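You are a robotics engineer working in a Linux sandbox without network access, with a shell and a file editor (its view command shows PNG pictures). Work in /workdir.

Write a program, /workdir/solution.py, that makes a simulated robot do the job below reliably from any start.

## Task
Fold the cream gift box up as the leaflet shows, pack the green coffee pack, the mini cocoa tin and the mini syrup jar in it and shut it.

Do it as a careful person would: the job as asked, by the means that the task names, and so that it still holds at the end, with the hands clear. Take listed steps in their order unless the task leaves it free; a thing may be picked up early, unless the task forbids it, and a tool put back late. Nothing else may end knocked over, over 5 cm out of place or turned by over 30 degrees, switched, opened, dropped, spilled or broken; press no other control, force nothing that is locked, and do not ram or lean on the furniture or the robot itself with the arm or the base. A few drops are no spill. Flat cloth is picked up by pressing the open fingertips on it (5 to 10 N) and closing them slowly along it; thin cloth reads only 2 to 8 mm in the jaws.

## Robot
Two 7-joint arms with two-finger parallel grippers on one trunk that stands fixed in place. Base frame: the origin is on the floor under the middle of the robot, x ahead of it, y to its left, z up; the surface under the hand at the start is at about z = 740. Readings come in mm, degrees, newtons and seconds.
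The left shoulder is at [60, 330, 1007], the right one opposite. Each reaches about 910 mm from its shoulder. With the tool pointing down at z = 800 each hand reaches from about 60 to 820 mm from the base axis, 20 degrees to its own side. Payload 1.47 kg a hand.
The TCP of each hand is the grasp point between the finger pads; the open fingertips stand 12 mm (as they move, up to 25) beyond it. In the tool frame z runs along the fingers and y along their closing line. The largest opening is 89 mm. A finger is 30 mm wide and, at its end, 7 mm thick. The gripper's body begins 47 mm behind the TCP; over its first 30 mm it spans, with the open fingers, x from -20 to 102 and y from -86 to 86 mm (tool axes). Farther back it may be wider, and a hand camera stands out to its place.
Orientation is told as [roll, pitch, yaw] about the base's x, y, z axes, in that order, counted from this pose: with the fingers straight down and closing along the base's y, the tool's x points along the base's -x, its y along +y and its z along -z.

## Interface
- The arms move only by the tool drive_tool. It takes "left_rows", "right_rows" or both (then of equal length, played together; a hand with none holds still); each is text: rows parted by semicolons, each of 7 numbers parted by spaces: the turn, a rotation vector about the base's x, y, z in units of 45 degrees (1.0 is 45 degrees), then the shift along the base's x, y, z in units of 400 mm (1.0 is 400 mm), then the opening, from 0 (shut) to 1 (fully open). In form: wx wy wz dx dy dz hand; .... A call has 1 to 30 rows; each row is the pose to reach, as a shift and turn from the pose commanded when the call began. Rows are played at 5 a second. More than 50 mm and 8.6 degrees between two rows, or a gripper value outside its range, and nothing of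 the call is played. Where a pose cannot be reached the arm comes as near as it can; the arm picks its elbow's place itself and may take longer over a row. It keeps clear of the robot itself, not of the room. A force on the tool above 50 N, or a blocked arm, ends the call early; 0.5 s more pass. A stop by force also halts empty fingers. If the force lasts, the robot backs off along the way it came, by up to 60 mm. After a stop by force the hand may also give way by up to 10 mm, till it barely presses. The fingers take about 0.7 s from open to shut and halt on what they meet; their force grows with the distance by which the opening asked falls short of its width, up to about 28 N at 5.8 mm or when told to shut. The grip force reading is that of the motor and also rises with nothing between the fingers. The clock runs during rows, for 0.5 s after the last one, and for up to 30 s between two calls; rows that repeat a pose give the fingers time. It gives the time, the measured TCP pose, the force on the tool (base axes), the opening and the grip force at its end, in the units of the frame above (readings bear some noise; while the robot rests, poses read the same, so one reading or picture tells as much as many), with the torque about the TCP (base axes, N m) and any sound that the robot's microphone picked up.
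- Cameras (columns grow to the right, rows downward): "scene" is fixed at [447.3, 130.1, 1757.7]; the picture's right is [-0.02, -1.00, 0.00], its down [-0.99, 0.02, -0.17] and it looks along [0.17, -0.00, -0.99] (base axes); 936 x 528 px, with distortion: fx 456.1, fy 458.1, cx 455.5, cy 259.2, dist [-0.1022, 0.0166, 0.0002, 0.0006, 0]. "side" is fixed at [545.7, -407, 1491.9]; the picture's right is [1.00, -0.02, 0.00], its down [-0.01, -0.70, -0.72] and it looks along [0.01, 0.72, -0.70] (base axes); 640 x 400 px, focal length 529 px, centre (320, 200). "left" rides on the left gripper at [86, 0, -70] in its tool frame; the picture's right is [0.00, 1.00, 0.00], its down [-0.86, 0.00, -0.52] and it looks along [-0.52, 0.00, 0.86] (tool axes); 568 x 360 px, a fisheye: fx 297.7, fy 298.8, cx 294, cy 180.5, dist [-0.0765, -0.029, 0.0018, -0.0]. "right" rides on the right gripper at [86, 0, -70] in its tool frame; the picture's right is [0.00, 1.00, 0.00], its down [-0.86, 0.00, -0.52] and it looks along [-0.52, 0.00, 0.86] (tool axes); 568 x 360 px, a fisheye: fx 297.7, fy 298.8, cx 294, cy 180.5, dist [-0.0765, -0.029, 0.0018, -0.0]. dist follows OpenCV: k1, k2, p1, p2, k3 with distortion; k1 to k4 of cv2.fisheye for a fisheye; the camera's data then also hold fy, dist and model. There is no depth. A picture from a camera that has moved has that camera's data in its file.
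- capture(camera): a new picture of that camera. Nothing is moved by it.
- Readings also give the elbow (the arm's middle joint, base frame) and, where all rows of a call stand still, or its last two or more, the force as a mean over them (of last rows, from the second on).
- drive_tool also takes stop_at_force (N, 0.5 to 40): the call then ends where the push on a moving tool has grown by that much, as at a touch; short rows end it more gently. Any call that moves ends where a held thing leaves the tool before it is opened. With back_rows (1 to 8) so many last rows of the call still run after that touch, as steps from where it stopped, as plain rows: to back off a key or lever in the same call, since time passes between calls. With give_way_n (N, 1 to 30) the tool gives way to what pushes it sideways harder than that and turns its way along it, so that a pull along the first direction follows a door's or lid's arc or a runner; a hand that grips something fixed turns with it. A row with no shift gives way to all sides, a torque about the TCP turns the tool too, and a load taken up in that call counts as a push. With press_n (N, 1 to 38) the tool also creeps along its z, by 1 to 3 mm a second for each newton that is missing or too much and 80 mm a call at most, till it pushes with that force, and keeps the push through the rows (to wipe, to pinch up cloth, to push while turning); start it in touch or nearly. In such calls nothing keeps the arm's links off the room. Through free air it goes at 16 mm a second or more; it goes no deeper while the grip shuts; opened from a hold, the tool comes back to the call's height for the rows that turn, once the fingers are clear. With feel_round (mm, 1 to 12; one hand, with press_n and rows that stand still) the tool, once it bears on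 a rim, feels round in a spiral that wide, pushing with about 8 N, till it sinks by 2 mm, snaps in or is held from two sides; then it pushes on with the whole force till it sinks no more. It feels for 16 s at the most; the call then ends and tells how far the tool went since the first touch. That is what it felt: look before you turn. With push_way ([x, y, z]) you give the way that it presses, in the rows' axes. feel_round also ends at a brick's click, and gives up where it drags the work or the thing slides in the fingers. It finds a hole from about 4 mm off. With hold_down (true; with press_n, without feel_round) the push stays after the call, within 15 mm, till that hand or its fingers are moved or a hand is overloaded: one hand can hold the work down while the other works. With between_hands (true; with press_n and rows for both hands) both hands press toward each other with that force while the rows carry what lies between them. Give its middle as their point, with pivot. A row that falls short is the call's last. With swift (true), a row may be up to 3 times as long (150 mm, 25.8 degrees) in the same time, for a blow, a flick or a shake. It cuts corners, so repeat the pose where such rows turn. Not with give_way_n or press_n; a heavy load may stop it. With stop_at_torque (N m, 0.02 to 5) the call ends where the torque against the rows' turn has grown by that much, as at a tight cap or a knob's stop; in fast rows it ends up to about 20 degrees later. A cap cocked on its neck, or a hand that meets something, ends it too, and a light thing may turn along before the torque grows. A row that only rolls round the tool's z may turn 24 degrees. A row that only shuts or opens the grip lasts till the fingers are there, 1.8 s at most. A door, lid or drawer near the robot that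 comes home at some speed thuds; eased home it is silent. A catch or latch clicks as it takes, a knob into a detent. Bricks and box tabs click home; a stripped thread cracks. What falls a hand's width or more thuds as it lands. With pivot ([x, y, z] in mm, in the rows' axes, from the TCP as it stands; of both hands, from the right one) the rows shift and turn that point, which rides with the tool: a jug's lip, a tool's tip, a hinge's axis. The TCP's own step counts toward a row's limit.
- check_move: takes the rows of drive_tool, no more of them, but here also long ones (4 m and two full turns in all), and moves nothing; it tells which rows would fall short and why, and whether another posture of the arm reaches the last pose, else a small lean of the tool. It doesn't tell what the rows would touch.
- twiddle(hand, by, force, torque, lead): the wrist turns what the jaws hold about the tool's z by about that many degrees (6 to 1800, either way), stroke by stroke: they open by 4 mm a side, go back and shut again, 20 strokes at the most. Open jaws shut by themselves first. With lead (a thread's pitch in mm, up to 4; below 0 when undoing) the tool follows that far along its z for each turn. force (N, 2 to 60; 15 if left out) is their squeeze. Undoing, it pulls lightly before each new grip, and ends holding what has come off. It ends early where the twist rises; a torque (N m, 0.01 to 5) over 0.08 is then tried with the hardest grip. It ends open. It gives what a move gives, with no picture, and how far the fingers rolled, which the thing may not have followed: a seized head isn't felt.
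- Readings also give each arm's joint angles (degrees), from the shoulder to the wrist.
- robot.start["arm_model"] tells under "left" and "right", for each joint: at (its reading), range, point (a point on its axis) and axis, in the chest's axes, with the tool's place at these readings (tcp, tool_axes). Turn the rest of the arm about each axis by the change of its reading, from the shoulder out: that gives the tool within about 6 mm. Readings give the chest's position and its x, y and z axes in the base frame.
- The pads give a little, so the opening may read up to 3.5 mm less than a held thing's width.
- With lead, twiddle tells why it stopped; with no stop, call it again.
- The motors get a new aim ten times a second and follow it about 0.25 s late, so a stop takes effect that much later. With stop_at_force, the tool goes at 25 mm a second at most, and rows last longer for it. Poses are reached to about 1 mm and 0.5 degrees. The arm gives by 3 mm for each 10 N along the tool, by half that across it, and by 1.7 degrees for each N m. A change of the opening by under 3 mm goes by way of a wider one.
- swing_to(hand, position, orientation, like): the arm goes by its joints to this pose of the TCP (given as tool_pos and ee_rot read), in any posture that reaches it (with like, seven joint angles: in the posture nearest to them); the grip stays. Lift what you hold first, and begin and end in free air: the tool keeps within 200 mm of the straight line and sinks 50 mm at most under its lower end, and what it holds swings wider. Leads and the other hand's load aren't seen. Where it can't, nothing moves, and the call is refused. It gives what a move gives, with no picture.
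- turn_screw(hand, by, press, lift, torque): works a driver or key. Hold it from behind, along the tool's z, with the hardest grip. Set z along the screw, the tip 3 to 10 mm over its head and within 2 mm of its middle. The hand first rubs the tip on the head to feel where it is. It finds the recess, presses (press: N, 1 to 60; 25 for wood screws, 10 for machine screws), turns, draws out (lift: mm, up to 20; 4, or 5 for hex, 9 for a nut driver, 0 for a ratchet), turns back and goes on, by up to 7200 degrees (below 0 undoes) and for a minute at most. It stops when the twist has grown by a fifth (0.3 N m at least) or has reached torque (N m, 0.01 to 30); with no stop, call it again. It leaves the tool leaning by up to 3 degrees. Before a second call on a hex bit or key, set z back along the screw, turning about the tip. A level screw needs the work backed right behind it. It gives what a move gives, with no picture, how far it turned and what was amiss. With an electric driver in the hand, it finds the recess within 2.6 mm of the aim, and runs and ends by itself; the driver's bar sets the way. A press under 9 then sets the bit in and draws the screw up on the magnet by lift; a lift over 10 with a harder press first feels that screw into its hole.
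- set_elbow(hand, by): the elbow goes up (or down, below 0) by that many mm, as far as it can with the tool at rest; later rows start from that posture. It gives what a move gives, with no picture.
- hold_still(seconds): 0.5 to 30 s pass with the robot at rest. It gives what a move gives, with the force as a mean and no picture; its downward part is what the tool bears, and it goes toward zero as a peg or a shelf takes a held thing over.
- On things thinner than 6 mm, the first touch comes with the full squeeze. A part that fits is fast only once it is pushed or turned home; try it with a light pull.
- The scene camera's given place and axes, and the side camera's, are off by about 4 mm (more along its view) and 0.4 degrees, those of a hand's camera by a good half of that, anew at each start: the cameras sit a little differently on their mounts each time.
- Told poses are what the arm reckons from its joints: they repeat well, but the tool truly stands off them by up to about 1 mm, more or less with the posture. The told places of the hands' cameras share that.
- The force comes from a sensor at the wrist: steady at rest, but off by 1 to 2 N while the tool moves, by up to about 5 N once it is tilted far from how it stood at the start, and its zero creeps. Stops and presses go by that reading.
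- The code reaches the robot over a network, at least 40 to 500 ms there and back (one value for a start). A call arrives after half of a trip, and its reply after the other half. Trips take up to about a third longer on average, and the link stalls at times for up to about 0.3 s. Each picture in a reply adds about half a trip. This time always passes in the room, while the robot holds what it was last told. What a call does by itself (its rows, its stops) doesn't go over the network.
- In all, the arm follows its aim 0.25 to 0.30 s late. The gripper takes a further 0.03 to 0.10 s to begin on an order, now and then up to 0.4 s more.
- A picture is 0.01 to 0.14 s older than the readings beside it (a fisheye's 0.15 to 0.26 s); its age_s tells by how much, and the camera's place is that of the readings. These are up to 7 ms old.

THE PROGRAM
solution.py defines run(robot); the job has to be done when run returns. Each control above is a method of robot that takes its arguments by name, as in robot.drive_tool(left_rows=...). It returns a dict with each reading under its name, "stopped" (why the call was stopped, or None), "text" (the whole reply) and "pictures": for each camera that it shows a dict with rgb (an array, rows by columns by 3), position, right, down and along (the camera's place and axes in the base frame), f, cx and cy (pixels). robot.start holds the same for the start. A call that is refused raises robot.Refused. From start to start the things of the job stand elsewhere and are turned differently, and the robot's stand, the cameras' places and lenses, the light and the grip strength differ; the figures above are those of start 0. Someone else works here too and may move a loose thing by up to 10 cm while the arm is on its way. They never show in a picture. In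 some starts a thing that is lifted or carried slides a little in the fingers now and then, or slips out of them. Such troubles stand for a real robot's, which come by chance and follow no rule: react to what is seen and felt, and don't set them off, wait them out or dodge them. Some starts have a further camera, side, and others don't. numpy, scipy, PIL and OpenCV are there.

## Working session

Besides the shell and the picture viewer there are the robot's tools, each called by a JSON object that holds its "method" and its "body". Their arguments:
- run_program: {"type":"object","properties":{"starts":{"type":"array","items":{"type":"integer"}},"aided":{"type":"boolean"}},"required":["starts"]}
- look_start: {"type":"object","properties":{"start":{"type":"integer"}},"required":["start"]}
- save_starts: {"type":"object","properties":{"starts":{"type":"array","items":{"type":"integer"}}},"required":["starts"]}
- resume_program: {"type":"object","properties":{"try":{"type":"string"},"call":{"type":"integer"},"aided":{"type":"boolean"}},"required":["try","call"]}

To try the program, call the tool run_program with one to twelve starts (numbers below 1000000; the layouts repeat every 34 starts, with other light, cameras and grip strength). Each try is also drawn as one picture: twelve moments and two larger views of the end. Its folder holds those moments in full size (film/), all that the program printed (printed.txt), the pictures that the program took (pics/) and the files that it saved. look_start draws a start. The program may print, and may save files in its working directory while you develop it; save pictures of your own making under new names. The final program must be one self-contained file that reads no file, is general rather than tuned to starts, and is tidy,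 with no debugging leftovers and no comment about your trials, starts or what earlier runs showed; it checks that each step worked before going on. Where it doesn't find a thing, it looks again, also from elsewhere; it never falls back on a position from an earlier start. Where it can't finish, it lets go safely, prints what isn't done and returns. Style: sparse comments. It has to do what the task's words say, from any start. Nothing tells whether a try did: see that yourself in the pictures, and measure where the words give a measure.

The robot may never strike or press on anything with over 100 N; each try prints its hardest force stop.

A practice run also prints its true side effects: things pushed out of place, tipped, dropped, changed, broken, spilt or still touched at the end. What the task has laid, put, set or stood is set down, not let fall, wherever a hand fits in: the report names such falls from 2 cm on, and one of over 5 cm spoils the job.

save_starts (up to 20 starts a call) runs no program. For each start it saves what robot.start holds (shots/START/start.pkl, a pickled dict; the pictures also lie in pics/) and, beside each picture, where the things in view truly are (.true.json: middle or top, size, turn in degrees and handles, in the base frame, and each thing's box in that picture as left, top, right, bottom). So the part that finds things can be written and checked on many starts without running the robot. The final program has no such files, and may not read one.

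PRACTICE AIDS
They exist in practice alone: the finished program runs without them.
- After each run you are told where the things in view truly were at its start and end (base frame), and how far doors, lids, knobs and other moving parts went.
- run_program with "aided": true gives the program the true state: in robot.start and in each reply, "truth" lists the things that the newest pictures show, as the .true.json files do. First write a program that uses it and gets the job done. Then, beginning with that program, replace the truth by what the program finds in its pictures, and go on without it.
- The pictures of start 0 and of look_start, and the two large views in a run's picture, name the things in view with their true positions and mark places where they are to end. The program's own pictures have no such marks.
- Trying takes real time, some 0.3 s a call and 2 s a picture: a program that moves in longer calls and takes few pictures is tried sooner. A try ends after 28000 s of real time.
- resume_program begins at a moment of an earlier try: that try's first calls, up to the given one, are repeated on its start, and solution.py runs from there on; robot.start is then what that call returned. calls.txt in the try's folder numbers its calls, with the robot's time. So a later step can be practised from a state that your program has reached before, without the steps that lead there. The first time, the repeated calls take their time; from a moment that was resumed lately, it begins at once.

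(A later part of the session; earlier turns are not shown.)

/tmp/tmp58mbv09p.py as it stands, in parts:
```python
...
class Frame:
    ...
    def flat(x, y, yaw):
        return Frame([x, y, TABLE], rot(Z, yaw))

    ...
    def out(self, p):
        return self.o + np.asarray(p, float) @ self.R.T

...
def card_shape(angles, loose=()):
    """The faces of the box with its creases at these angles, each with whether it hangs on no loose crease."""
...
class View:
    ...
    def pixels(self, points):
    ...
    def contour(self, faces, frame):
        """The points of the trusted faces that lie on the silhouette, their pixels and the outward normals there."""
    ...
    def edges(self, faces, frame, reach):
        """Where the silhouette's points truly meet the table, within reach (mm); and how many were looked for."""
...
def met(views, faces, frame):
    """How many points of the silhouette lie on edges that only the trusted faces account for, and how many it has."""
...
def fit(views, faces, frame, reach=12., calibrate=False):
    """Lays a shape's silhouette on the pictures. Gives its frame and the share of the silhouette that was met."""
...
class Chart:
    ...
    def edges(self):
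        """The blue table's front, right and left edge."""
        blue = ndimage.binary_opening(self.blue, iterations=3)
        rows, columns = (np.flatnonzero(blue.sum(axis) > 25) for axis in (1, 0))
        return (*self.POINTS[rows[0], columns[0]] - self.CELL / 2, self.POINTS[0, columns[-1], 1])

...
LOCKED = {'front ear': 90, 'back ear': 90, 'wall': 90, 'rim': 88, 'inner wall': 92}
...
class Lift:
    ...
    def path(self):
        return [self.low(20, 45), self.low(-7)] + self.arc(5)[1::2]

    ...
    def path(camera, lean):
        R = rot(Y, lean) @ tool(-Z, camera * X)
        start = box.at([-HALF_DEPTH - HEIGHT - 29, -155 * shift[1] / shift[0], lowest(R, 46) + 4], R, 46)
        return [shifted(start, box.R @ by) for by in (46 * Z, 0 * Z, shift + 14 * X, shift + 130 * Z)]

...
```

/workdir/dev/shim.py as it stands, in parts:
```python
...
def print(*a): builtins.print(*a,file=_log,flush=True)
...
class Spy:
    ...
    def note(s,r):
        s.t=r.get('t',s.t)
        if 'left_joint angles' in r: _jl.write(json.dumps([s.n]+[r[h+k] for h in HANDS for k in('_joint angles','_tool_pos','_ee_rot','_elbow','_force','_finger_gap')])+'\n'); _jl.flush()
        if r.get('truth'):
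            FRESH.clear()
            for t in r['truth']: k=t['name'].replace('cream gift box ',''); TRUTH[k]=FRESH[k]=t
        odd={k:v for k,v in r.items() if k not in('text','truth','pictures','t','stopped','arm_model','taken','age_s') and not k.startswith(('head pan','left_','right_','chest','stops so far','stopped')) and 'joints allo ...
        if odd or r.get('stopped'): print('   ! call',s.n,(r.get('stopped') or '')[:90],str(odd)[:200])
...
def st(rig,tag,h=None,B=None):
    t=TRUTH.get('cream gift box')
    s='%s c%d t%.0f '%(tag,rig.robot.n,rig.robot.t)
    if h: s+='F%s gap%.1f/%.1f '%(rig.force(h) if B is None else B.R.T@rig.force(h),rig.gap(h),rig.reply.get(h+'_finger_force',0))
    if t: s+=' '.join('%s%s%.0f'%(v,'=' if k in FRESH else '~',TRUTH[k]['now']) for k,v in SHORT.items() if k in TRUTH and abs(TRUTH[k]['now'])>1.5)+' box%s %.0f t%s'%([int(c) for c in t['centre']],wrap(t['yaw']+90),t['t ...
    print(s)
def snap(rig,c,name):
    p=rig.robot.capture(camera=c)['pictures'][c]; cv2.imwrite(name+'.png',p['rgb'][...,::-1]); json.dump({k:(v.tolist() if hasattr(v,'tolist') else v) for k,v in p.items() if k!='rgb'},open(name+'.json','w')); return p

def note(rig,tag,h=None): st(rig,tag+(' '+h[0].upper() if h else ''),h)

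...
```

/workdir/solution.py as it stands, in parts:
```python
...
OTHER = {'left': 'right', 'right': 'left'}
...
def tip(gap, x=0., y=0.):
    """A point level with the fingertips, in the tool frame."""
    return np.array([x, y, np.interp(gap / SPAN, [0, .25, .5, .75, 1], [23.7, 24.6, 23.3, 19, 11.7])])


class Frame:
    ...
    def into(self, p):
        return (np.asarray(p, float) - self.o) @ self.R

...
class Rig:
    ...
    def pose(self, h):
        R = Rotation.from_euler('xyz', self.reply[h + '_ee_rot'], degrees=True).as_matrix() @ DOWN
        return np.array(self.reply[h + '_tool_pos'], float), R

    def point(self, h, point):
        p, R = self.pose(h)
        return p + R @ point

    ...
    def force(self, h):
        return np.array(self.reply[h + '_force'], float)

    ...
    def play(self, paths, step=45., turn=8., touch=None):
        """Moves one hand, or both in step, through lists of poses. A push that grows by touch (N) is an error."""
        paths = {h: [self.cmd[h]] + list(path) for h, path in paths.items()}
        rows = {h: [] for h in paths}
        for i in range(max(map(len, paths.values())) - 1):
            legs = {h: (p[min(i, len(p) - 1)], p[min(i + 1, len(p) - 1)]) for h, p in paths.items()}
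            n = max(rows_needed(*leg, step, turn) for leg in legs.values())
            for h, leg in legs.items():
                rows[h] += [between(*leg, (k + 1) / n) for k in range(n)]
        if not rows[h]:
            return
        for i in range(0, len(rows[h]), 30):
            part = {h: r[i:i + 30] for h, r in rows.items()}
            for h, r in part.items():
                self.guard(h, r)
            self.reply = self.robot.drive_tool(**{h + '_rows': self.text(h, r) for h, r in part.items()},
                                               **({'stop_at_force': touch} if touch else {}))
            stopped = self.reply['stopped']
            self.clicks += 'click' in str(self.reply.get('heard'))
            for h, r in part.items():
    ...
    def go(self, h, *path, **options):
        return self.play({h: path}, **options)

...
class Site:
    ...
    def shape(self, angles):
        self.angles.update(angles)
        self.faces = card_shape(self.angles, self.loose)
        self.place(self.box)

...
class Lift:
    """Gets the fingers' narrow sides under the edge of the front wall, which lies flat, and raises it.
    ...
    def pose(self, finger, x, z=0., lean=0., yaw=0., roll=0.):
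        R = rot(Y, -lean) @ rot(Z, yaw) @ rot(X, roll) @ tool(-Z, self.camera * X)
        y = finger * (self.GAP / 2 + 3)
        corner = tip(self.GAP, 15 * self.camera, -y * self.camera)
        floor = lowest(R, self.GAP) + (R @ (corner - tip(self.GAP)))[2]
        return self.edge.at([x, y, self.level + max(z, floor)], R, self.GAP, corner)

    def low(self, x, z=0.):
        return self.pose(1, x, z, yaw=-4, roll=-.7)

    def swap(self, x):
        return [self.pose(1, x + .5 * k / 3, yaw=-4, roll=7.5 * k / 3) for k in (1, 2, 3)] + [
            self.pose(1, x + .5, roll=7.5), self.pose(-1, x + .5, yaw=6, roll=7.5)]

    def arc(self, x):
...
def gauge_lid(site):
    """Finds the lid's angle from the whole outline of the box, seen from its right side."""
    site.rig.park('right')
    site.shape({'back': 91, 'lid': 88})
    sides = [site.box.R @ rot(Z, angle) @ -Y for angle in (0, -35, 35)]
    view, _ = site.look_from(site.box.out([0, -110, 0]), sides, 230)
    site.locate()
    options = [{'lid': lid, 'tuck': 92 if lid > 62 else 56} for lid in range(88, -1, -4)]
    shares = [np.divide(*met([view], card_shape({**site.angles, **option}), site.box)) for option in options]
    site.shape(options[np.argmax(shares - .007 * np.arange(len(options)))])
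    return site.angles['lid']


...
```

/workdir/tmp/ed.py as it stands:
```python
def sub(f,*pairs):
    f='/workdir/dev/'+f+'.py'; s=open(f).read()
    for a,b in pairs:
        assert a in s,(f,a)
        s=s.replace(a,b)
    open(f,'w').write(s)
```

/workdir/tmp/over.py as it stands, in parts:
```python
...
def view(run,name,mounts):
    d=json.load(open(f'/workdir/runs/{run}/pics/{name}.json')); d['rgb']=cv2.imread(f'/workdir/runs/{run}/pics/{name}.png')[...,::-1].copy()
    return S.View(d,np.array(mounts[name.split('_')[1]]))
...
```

View /workdir/runs/081_start206/film.png

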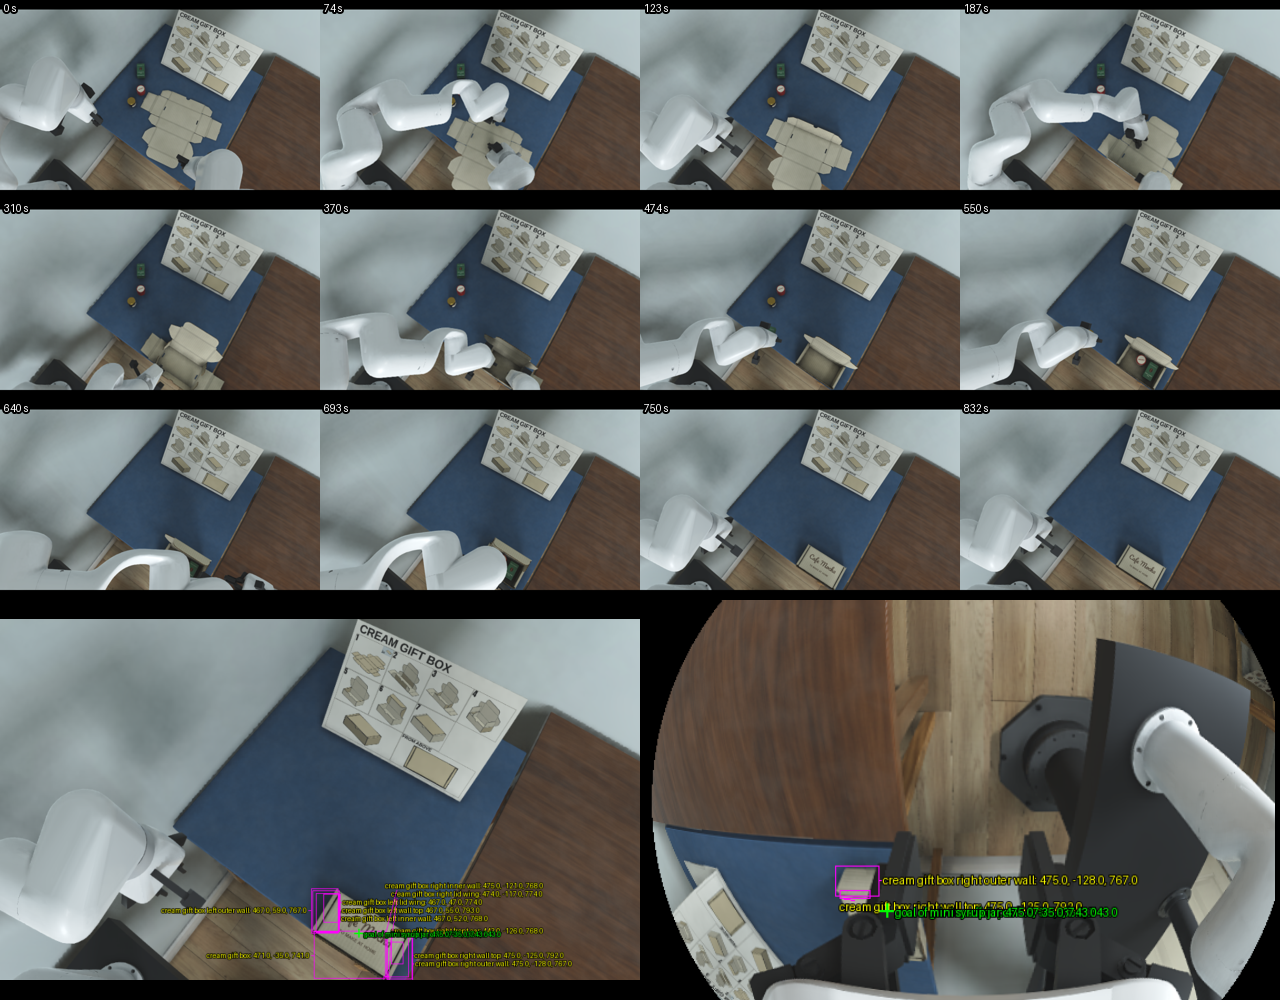

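```bash
cd /workdir; cat tmp/regauge.py | head -40; cat mk.sh; cat rs.sh; python3 - <<'P'
import cv2,numpy as np,glob,re
ims=[]
for s in range(200,212):
    fs=sorted(glob.glob('runs/081_start%d/pics/*_left.png'%s))
    f=fs[-2] if s!=206 else 'runs/081_start206/pics/460_left.png'
    i=cv2.imread(f)[::-1,::-1]; i=cv2.resize(i,(426,270)).copy(); cv2.putText(i,str(s),(5,20),0,.7,(0,255,255),2); ims.append(i)
cv2.imwrite('tmp/a.png',np.vstack([np.hstack(ims[k:k+3]) for k in range(0,12,3)]))
P
```

```text
from over import *
import re,os
def picmap(run):
    calls=[int(l.split()[0].rstrip(':.')) for l in open(f'/workdir/runs/{run}/calls.txt') if 'capture' in l]
    pics=sorted(os.path.basename(p)[:-4] for p in glob.glob(f'/workdir/runs/{run}/pics/*.png') if '/000_' not in p)
    assert len(calls)==len(pics),(len(calls),len(pics))
    return dict(zip(calls,pics))
class R: pass
def f(run):
    pm=picmap(run); out=[]; site=None; B=0
    for l in open(f'/workdir/runs/{run}/log.txt'):
        c=re.search(r' c(\d+) ',l); c=c and int(c.group(1))
        if l.startswith('==') and c:
            d=state(run,c); site=S.Site(R()); site.box=S.Frame(d['box'][0],np.array(d['box'][1])); site.angles=dict(d['angles']); site.loose=d['loose']
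        m=re.match(r'locate \[ *(\S+) +(\S+) *\] (\S+) share (\S+)/(\S+)',l)
        if m and max(float(m.group(4)),float(m.group(5)))>.15: site.box=S.Frame.flat(*map(float,m.groups()[:3]))
        m=re.match(r'gauge (.*) (\d+) \((\d+)/(\d+)\)',l)
        if m:
            name=m.group(1); old=int(m.group(2)); k={'front':'F','back':'B','left wall':'Lo','right wall':'Ro','left wing':'Lw','right wing':'Rw'}[name]
            usual={'F':90 if old>75 else 54,'B':86 if old>75 else 68,'Lo':36,'Ro':36}.get(k,92)
            if k=='B' and 'front' in site.angles: site.angles['front']=90
            if k[-1]=='o': h=name.split()[0]; site.angles.update({h+' front ear':83,h+' back ear':76})
            site.look=lambda cam:view(run,pm[c-(cam=='scene')],d['mounts']); S.note=lambda rig,t:setattr(rig,'t',t)
            a=site.gauge(name,usual); t=re.search(r' %s=(-?\d+)'%k,l)
            out.append('%s %d>%.0f%s/%s'%(k,old,a,site.rig.t.split()[-1],t.group(1) if t else '?'))
    return run[4:]+' '+'  '.join(out)
if __name__=='__main__':
    import multiprocessing as mp
    with mp.Pool(2) as p:
        for r in p.imap(f,[os.path.basename(d) for a in sys.argv[1:] for d in sorted(glob.glob('/workdir/runs/%s*'%a))]): print(r)
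#!/bin/bash
# dev build: ./mk.sh ['last step'] ; ./rs.sh for resumes
cd /workdir; cat dev/core.py dev/eyes.py dev/site.py dev/opening.py dev/folding.py dev/packing.py dev/closing.py dev/main.py dev/shim.py > solution.py
[ "$1" = base ] && exit
[ -n "$1" ] && echo "LAST='$1'" >> solution.py
cat >> solution.py <<'Q'
def run(robot):
    try: work(Site(Rig(Spy(robot))))
    except Done: pass
Q
python3 -m py_compile solution.py
#!/bin/bash
# ./rs.sh RUNDIR CALL ['last step' | -]   ('-': body of test(site,rig) from stdin)
cd /workdir; ./mk.sh base
echo "STATE='$(base64 -w0 runs/$1/state_$2.pkl)'" >> solution.py
if [ "$3" = - ]; then cat > tmp/run.txt; cat tmp/run.txt >> solution.py; cat >> solution.py <<'Q'
def run(robot):
    site,_=load_state(robot,STATE); test(site,site.rig)
Q
else [ -n "$3" ] && echo "LAST='$3'" >> solution.py
cat >> solution.py <<'Q'
def run(robot):
    global FIRST
    site,FIRST=load_state(robot,STATE)
    try: work(site)
    except Done: pass
Q
fi; python3 -m py_compile solution.py
```

View /workdir/tmp/a.png

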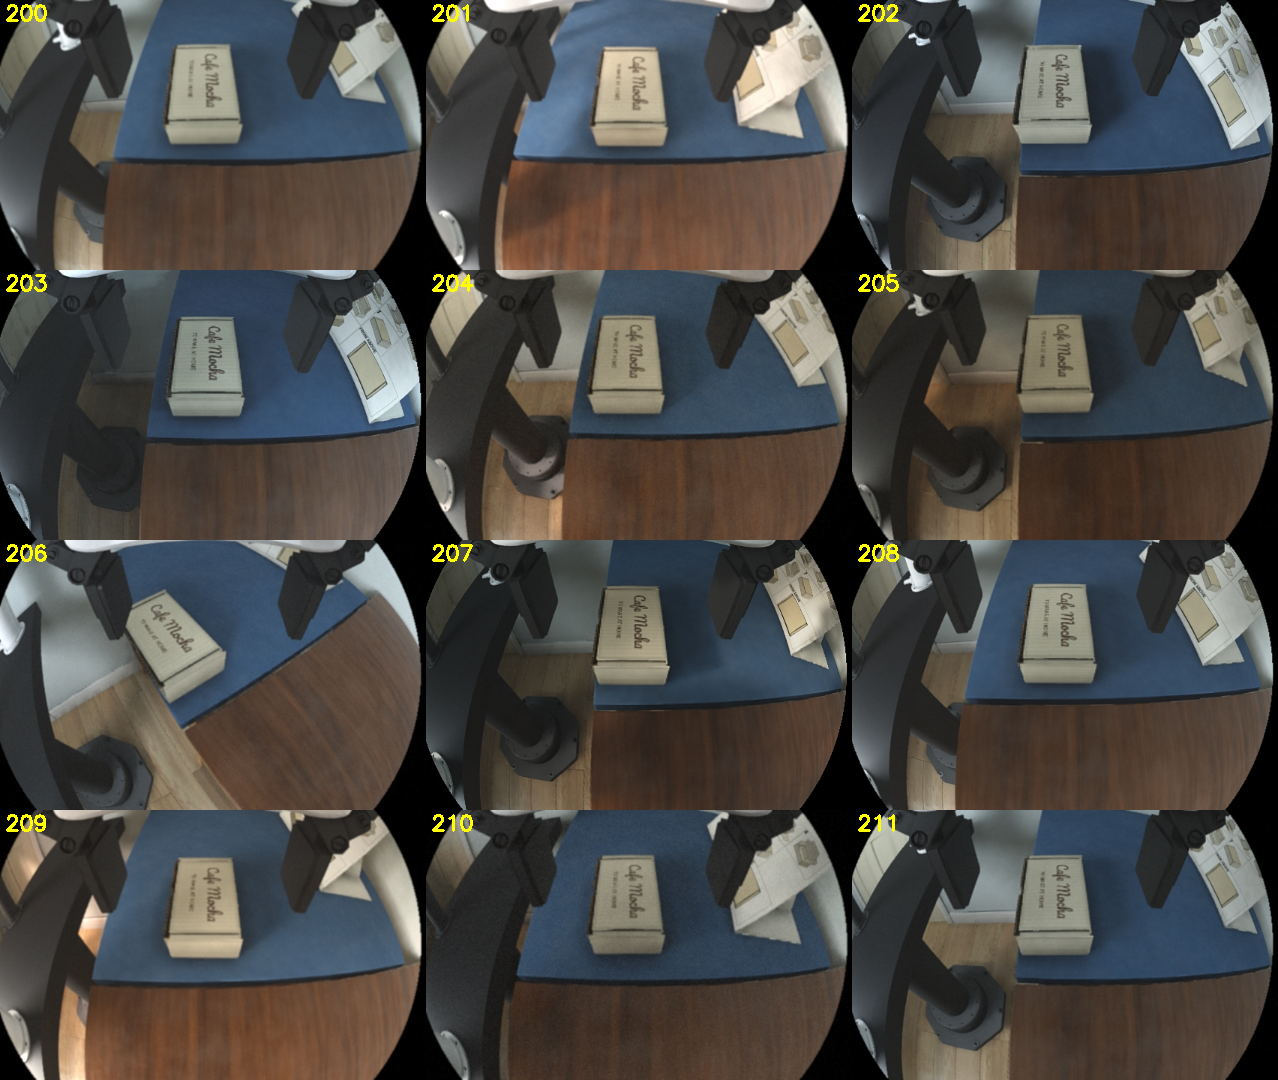

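```bash
cd /workdir; cat tmp/over.py; cat > tmp/lidg.py <<'P'
from over import *
import re,os,glob,json
ENDS={200:(469,51,1),201:(427,-5,0),202:(472,19,1),203:(463,11,0),204:(462,-41,1),205:(475,15,0),206:(471,-35,3),207:(481,9,-1),208:(477,51,-1),209:(464,-36,-1),210:(408,18,1),211:(478,14,2)}
ANG={'front':84,'back':91,'lid':88,'tuck':58,'left wing':90,'right wing':90}
for h in S.HANDS: ANG.update({h+' '+k:v for k,v in S.LOCKED.items()})
def cases():
    for s,e in ENDS.items():
        fs=sorted(os.path.basename(p)[:-4] for p in glob.glob('/workdir/runs/081_start%d/pics/*.png'%s))
        k=len(fs)-3 if s!=206 else fs.index('460_left')
        yield '081_start%d'%s,fs[k:k+3],e
    yield '080_start325',['450_left','451_scene','452_left'],(475,60,5)
    yield '080_start325',['473_left','474_scene','475_left'],(474,60,6)
if __name__=='__main__':
  for run,fs,e in cases():
    m={'scene':np.zeros(6),'left':np.zeros(6)}
    v=[view(run,f,m) for f in fs]
    faces=S.card_shape(ANG,{'lid'}); box,share=S.fit(v[1:],faces,S.Frame.flat(*e),8)
    options=[{'lid':lid,'tuck':92 if lid>62 else 56} for lid in range(88,-1,-4)]
    r=np.array([S.met(v[:1],S.card_shape({**ANG,**o}),box) for o in options])
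    sh=r[:,0]/r[:,1]
    print(run,box.o[:2].round(),round(box.yaw,1),round(share,2),options[np.argmax(sh-.007*np.arange(len(options)))]['lid'],(sh*100).round().astype(int))
P
./mk.sh; cd tmp; python3 lidg.py
```

```text
import sys,json,pickle,glob,cv2,numpy as np,importlib.util,tempfile
_f=tempfile.mktemp('.py'); open(_f,'w').write(''.join(open('/workdir/dev/%s.py'%k).read() for k in 'core eyes site opening folding packing closing main'.split()))
_s=importlib.util.spec_from_file_location('S',_f); S=importlib.util.module_from_spec(_s); _s.loader.exec_module(S); np.set_printoptions(precision=1,suppress=True,linewidth=200); S.note=lambda *a:None
def view(run,name,mounts):
    d=json.load(open(f'/workdir/runs/{run}/pics/{name}.json')); d['rgb']=cv2.imread(f'/workdir/runs/{run}/pics/{name}.png')[...,::-1].copy()
    return S.View(d,np.array(mounts[name.split('_')[1]]))
def state(run,n): return pickle.load(open(f'/workdir/runs/{run}/state_{n}.pkl','rb'))
def draw(v,shapes,box,crop=None,k=2):
    im=cv2.resize(np.clip(v.rgb*1.4,0,255).astype(np.uint8)[...,::-1].copy(),None,fx=k,fy=k,interpolation=cv2.INTER_CUBIC)
    for faces,col in shapes:
        for f,sure in faces:
            if sure:
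                P=np.concatenate([np.linspace(a,b,5)[:-1] for a,b in zip(f,np.roll(f,-1,0))])
                cv2.polylines(im,[((v.pixels(box.out(P))+.5)*k).astype(np.int32)],True,col,1)
    if v.rgb.shape[0]==528:
        c=(v.pixels(box.o)*k).astype(int); im=im[max(c[1]-90*k,0):c[1]+60*k,max(c[0]-120*k,0):c[0]+120*k]
    else: im=im[::-1,::-1]
    return cv2.resize(im,(760,480))
081_start200 [472.  48.] 1.2 0.56 88 [84 84 81 77 73 71 74 59 61 60 61 60 60 66 60 58 57 55 60 63 45 43 42]
081_start201 [426.  -8.] 0.2 0.85 88 [98 98 92 88 83 77 73 62 59 62 62 63 61 64 58 63 61 61 65 64 53 52 48]
081_start202 [476.  19.] -0.1 0.69 88 [38 37 35 27 26 23 21 21 21 21 20 19 19 19 19 18 17 17 17 20 23 28 28]
081_start203 [465.   8.] 0.6 0.91 88 [98 98 89 86 81 80 79 63 62 65 64 63 63 62 67 65 67 68 70 71 51 48 50]
081_start204 [463. -44.] 0.9 0.78 80 [65 65 68 62 58 63 51 43 45 45 46 47 47 47 45 43 46 46 46 48 32 25 25]
081_start205 [478.  18.] 0.5 0.45 88 [68 68 63 58 58 51 52 51 52 51 53 51 51 52 48 49 47 43 44 45 29 30 29]
081_start206 [473. -37.] 2.9 0.45 72 [31 31 32 32 34 34 25 31 30 29 27 22 22 21 20 18  7  8  9  9  9  9  9]
081_start207 [479.  12.] 1.4 0.42 88 [11 11 10 10 10 10 10 11 11 11 11 11 11 11 12 11 12 12 13 14  9  5  5]
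081_start208 [479.  54.] -0.6 0.64 84 [91 92 90 82 80 74 75 58 58 59 57 59 58 60 59 58 66 61 62 64 46 43 45]
081_start209 [467. -32.] -1.9 0.57 88 [9 9 8 7 7 7 9 5 5 5 5 5 5 5 7 7 6 6 6 6 6 6 6]
081_start210 [407.  18.] 2.3 0.59 84 [75 76 72 64 60 59 54 55 54 53 55 55 55 52 48 51 49 47 51 54 47 44 43]
081_start211 [482.  10.] 1.7 0.78 88 [49 50 44 36 33 30 28 26 25 25 26 25 25 25 23 23 23 21 23 24 28 31 31]
080_start325 [474.  60.] 5.1 0.51 48 [57 57 56 58 56 53 57 58 60 60 72 63 57 56 54 52 52 53 49 46 28 25 24]
080_start325 [474.  60.] 6.0 0.62 88 [69 68 67 61 58 55 54 55 53 54 54 55 53 51 52 51 50 50 48 51 28 28 29]
```

```bash
cd /workdir/tmp; cat > lidg2.py <<'P'
from lidg import *
import time
for run,fs,e in cases():
    m={'scene':np.zeros(6),'left':np.zeros(6)}
    v=[view(run,f,m) for f in fs]
    faces=S.card_shape(ANG,{'lid'}); box,share=S.fit(v[1:],faces,S.Frame.flat(*e),8)
    options=[{'lid':lid,'tuck':92 if lid>62 else 56} for lid in range(88,-1,-8)]
    t=time.time()
    sh=np.array([S.fit(v[:1],S.card_shape({**ANG,**o}),box,6)[1] for o in options])
    print(run,options[np.argmax(sh-.014*np.arange(len(options)))]['lid'],(sh*100).round().astype(int),round(time.time()-t,1))
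P
OMP_NUM_THREADS=1 python3 lidg2.py
```

```text
081_start200 88 [96 95 86 78 62 67 65 63 70 69 53 47] 0.8
081_start201 88 [99 96 88 80 66 66 70 70 72 71 54 53] 0.8
081_start202 88 [64 61 53 47 46 50 50 44 44 45 31 26] 0.8
081_start203 88 [100  92  82  84  64  70  68  68  73  75  55  51] 0.8
081_start204 88 [100  92  85  82  66  70  66  70  72  75  59  55] 0.8
081_start205 88 [68 63 54 52 51 53 50 47 46 43 29 29] 0.8
081_start206 80 [51 53 49 45 51 52 41 40 26 17 19 22] 0.8
081_start207 88 [75 66 56 54 58 58 57 54 46 55 36 36] 0.8
081_start208 80 [81 85 78 75 60 63 62 62 66 65 49 44] 0.8
081_start209 88 [100  94  85  82  63  61  64  64  70  72  51  48] 0.8
081_start210 88 [100  93  86  81  67  69  66  66  69  69  61  53] 0.8
081_start211 88 [68 68 60 51 55 52 55 54 47 46 30 26] 0.8
080_start325 48 [54 55 53 52 53 66 56 48 49 49 27 23] 0.8
080_start325 88 [74 70 62 57 57 56 55 55 49 50 31 32] 0.7
```

```bash
cd /workdir/tmp; cat > lidg3.py <<'P'
from lidg import *
ims=[]
for run,fs,e in cases():
    if not any(k in run for k in ('206','208')): continue
    m={'scene':np.zeros(6),'left':np.zeros(6)}
    v=[view(run,f,m) for f in fs]
    faces=S.card_shape(ANG,{'lid'}); box,share=S.fit(v[1:],faces,S.Frame.flat(*e),8)
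    for lid in (88,80):
        F=S.card_shape({**ANG,'lid':lid,'tuck':92}); b,sh=S.fit(v[:1],F,box,6)
        k=4; im=cv2.resize(np.clip(v[0].rgb*1.3,0,255).astype(np.uint8)[...,::-1].copy(),None,fx=k,fy=k,interpolation=cv2.INTER_CUBIC)
        P,at,n=v[0].contour(F,b)
        for p in at: cv2.circle(im,tuple(((p+.5)*k).astype(int)),2,(0,0,255),-1)
        P,at,n,c=v[0].edges(F,b,2)
        for p in at: cv2.circle(im,tuple(((p+.5)*k).astype(int)),2,(0,255,0),-1)
        c=(v[0].pixels(b.out([0,0,25]))*k).astype(int); ims.append(im[c[1]-330:c[1]+330,c[0]-330:c[0]+330][::-1,::-1]); print(run,lid,b.o,b.yaw,sh)
cv2.imwrite('a.png',np.vstack([np.hstack(ims[:2]),np.hstack(ims[2:])]))
P
OMP_NUM_THREADS=1 python3 lidg3.py
```

```text
081_start206 88 [471.6 -34.8 740. ] 2.2631077056504596 0.5141509433962265
081_start206 80 [471.6 -34.9 740. ] 2.214463864747659 0.5345622119815668
081_start208 88 [479.2  53.5 740. ] -0.6074866421067424 0.808641975308642
081_start208 80 [479.4  53.3 740. ] -0.6014917178717583 0.847457627118644
```

View /workdir/tmp/a.png

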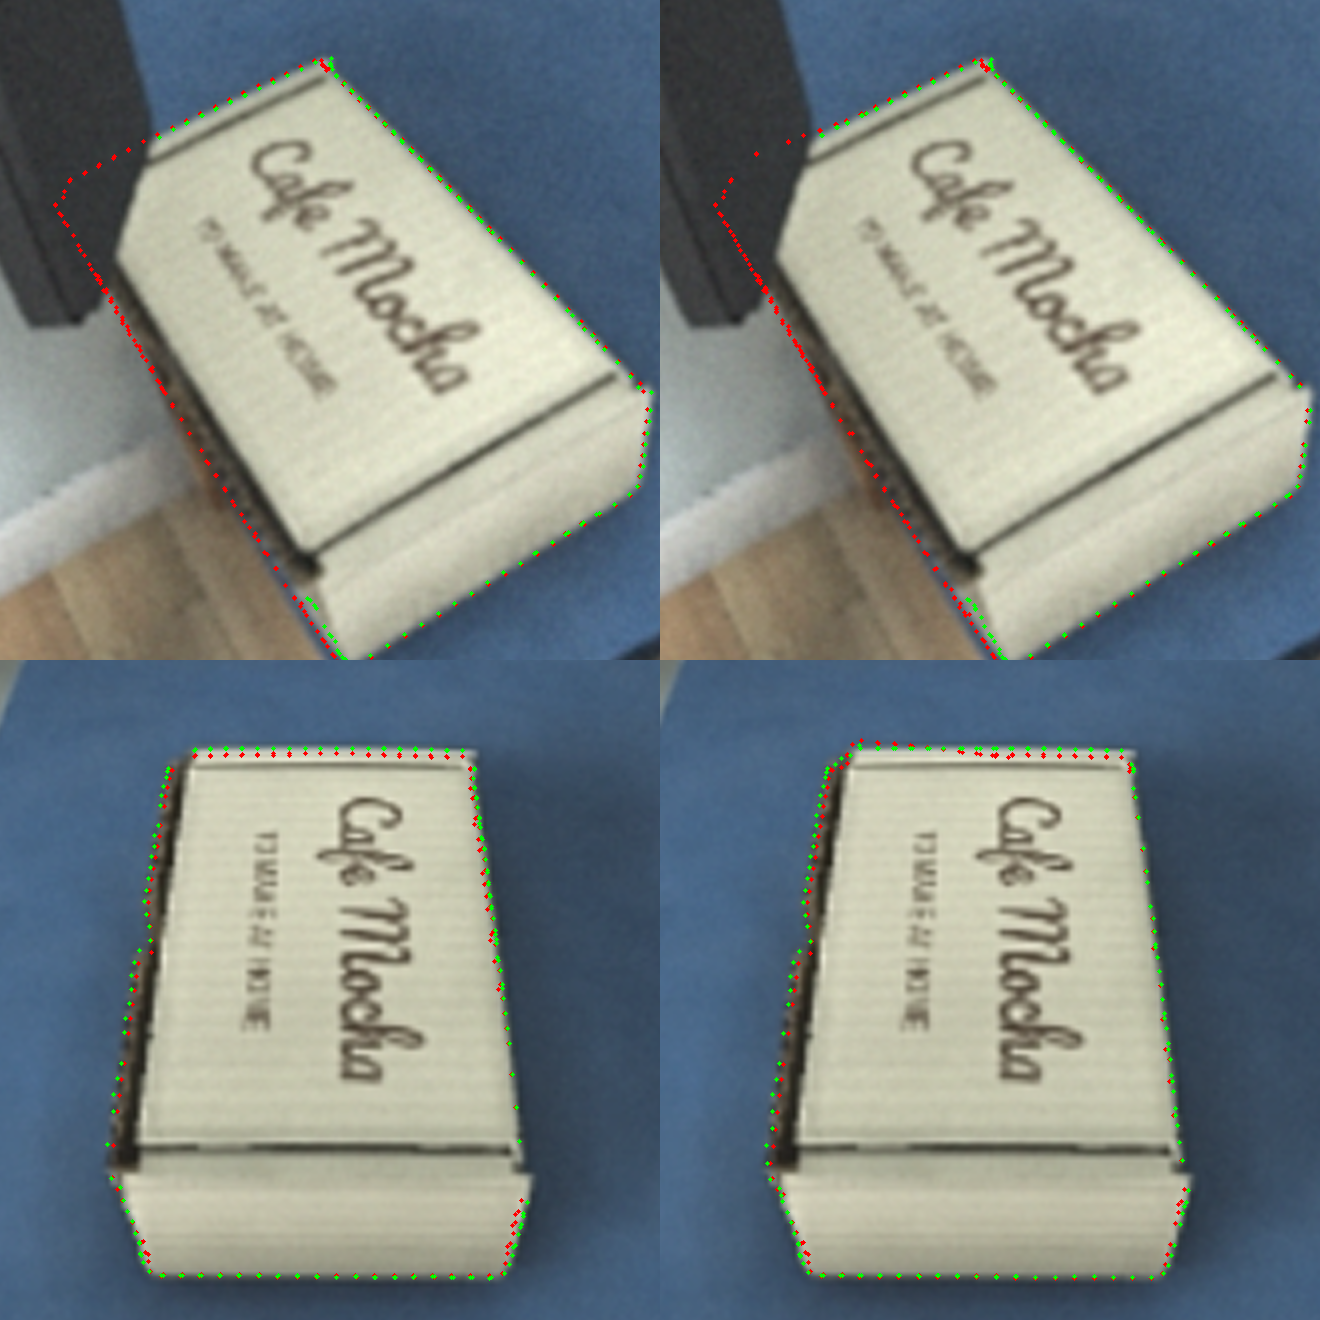

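```bash
cd /workdir; grep -H "^lid angle" runs/*/log.txt | sed -E 's/runs\/([^/]*)\/log.txt:lid angle ([0-9]+).* lid([=~][0-9]+).*/\1:\2:\3/' | cut -c1-40 | tr '\n' ' '; echo; grep -l "passed its limit" runs/0[5-8]*/log.txt; grep -B6 -A3 "passed its limit" runs/074_start314/log.txt | cut -c1-220
```

```text
054_start1:84:=89 054_start2:88:=89 054_start4:88:=90 054_start9:88:=89 064_start12:88:=89 064_start13:88:=89 064_start22:88:=89 064_start6:88:=89 065_start102:88:=90 065_start107:88:=89 065_start109:88:=89 065_start113:88:=89 065_start122:88:=89 065_start133:88:=89 065_start134:84:=89 068_start105:84:=89 068_start116:88:=89 068_start117:88:=88 068_start118:88:=89 068_start119:88:=90 068_start128:88:=89 068_start131:88:=89 072_start310:88:=89 072_start324:88:=90 072_start330:88:=89 072_start331:88:=89 072_start333:88:=89 072_start334:88:=89 072_start336:88:=89 072_start339:88:=89 072_start342:88:=90 072_start350:88:=89 074_start314:88:=89 074_start315:88:=89 074_start325:88:=89 074_start329:88:=89 080_start325:48:=46 080_start325:88:=90 
runs/050_start8/log.txt
runs/054_start1/log.txt
runs/058_start44/log.txt
runs/074_start314/log.txt
   swing right [  38.  -14.  -13.  126.   -4.   68. -158.] [  38.  -14.  -13.  126.   -4.   69. -158.] 37.5
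plan 0 least 46 L c13 t40 F[-0.3  0.  -0.1] gap88.8/0.0  box[552, 104, 741] 9 t0
locate [551.6 104.6] 8.5 share 0.86/0.86 c16 t44  box[552, 104, 741] 9 t0
locate [551.7 104.8] 8.4 share 0.77/0.77 c26 t57  box[552, 104, 741] 9 t0
level 0.4 R c32 t67 F[-0.5 -0.8  3.1] gap25.7/0.2  box[552, 104, 741] 8 t0
edge at 6.5 R c39 t77 F[-9.3 -2.6  3.4] gap25.7/0.0  box[552, 104, 741] 9 t0
   ! call 41 stopped in row 11 (left hand): the force on the tool passed its limit at 50 N (the reading {}
resync 41.9 R c41 t82 F[ 0.1 -0.1  0.3] gap25.7/0.1 F=14 box[558, 105, 741] 11 t0
Trouble in the step "raise the front wall": a move was stopped: stopped in row 11 (left hand): the force on the tool passed its limit at 50 N (the readings are from after the stop); the commanded pose is now the measured
resync 20.5 L c42 t84 F[-0.2 -1.  -0.8] gap0.0/22.9 F=14 box[558, 105, 742] 11 t0
While letting go: a move was stopped: the left hand fell short
plan 0 least 56 swing L c43 t86 F[-0.2 -1.1 -0.6] gap0.0/22.7 F=14 box[558, 105, 742] 11 t0
```

```bash
cd /workdir
python3 - <<'P'
import sys; sys.path.insert(0,'tmp')
from ed import sub
sub('core',("""        if not rows[h]:
            return
        for i in range(0, len(rows[h]), 30):""","""        for i in range(0, max(map(len, rows.values())), 30):"""))
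sub('closing',("""    options = [{'lid': lid, 'tuck': 92 if lid > 62 else 56} for lid in range(88, -1, -4)]
    shares = [np.divide(*met([view], card_shape({**site.angles, **option}), site.box)) for option in options]
    site.shape(options[np.argmax(shares - .007 * np.arange(len(options)))])
""","""    options = [{'lid': lid, 'tuck': 92 if lid > 62 else 56} for lid in (88, *range(78, -1, -6))]
    shares = [fit([view], card_shape({**site.angles, **option}), site.box, 6)[1] for option in options]
    site.shape(options[np.argmax(shares) if max(shares) > shares[0] + .05 else 0])
"""),("for angle in (0, -35, 35)]","for angle in (0, -15, 15, -35)]"))
P
./mk.sh 'raise the front wall'; cat >> solution.py <<'P'
def _run(self, rig, h, push):
    o=OTHER[h]
    rig.go(h, self.low(20, 8), self.low(-7, 8), self.low(-7, 3), self.low(-7), step=12)
    rest = rig.force(h)
    for x in np.arange(-1, 20, 1.5):
        rig.go(h, self.low(x), step=2.5)
        f = self.edge.R.T @ (rig.force(h) - rest)
        if -f[0] - .4 * max(f[2], 0) > push:
            note(rig, 'edge at %.1f' % x, h)
            print('pin',self.edge.into(rig.point(o,tip(0))),'z',self.edge.R.T@rig.pose(o)[1][:,2]*100,'x',self.edge.R.T@rig.pose(o)[1][:,0]*100,'lift cam',self.camera,'lean',self.lean)
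            rig.go(h, *self.swap(x), turn=3)
            for k,p in enumerate(self.arc(x + .5)):
                try: rig.go(h, p, step=9, turn=5)
                except Trouble:
                    snap(rig,'scene','stop_s'); snap(rig,'left','stop_l'); snap(rig,'right','stop_r'); raise Done
                st(rig,'arc %d pinF%s pin%s astray %.1f'%(k,self.edge.R.T@rig.force(o),self.edge.into(rig.point(o,tip(0))),np.linalg.norm(rig.pose(h)[0]-p[0])),h,self.edge)
                if k in (5,7,9): snap(rig,'scene','s%d'%k); snap(rig,o,'p%d'%k)
            return True
    rig.go(h, self.low(x, 45))
    return False
Lift.run=_run
P
```

```text
(no output)
```

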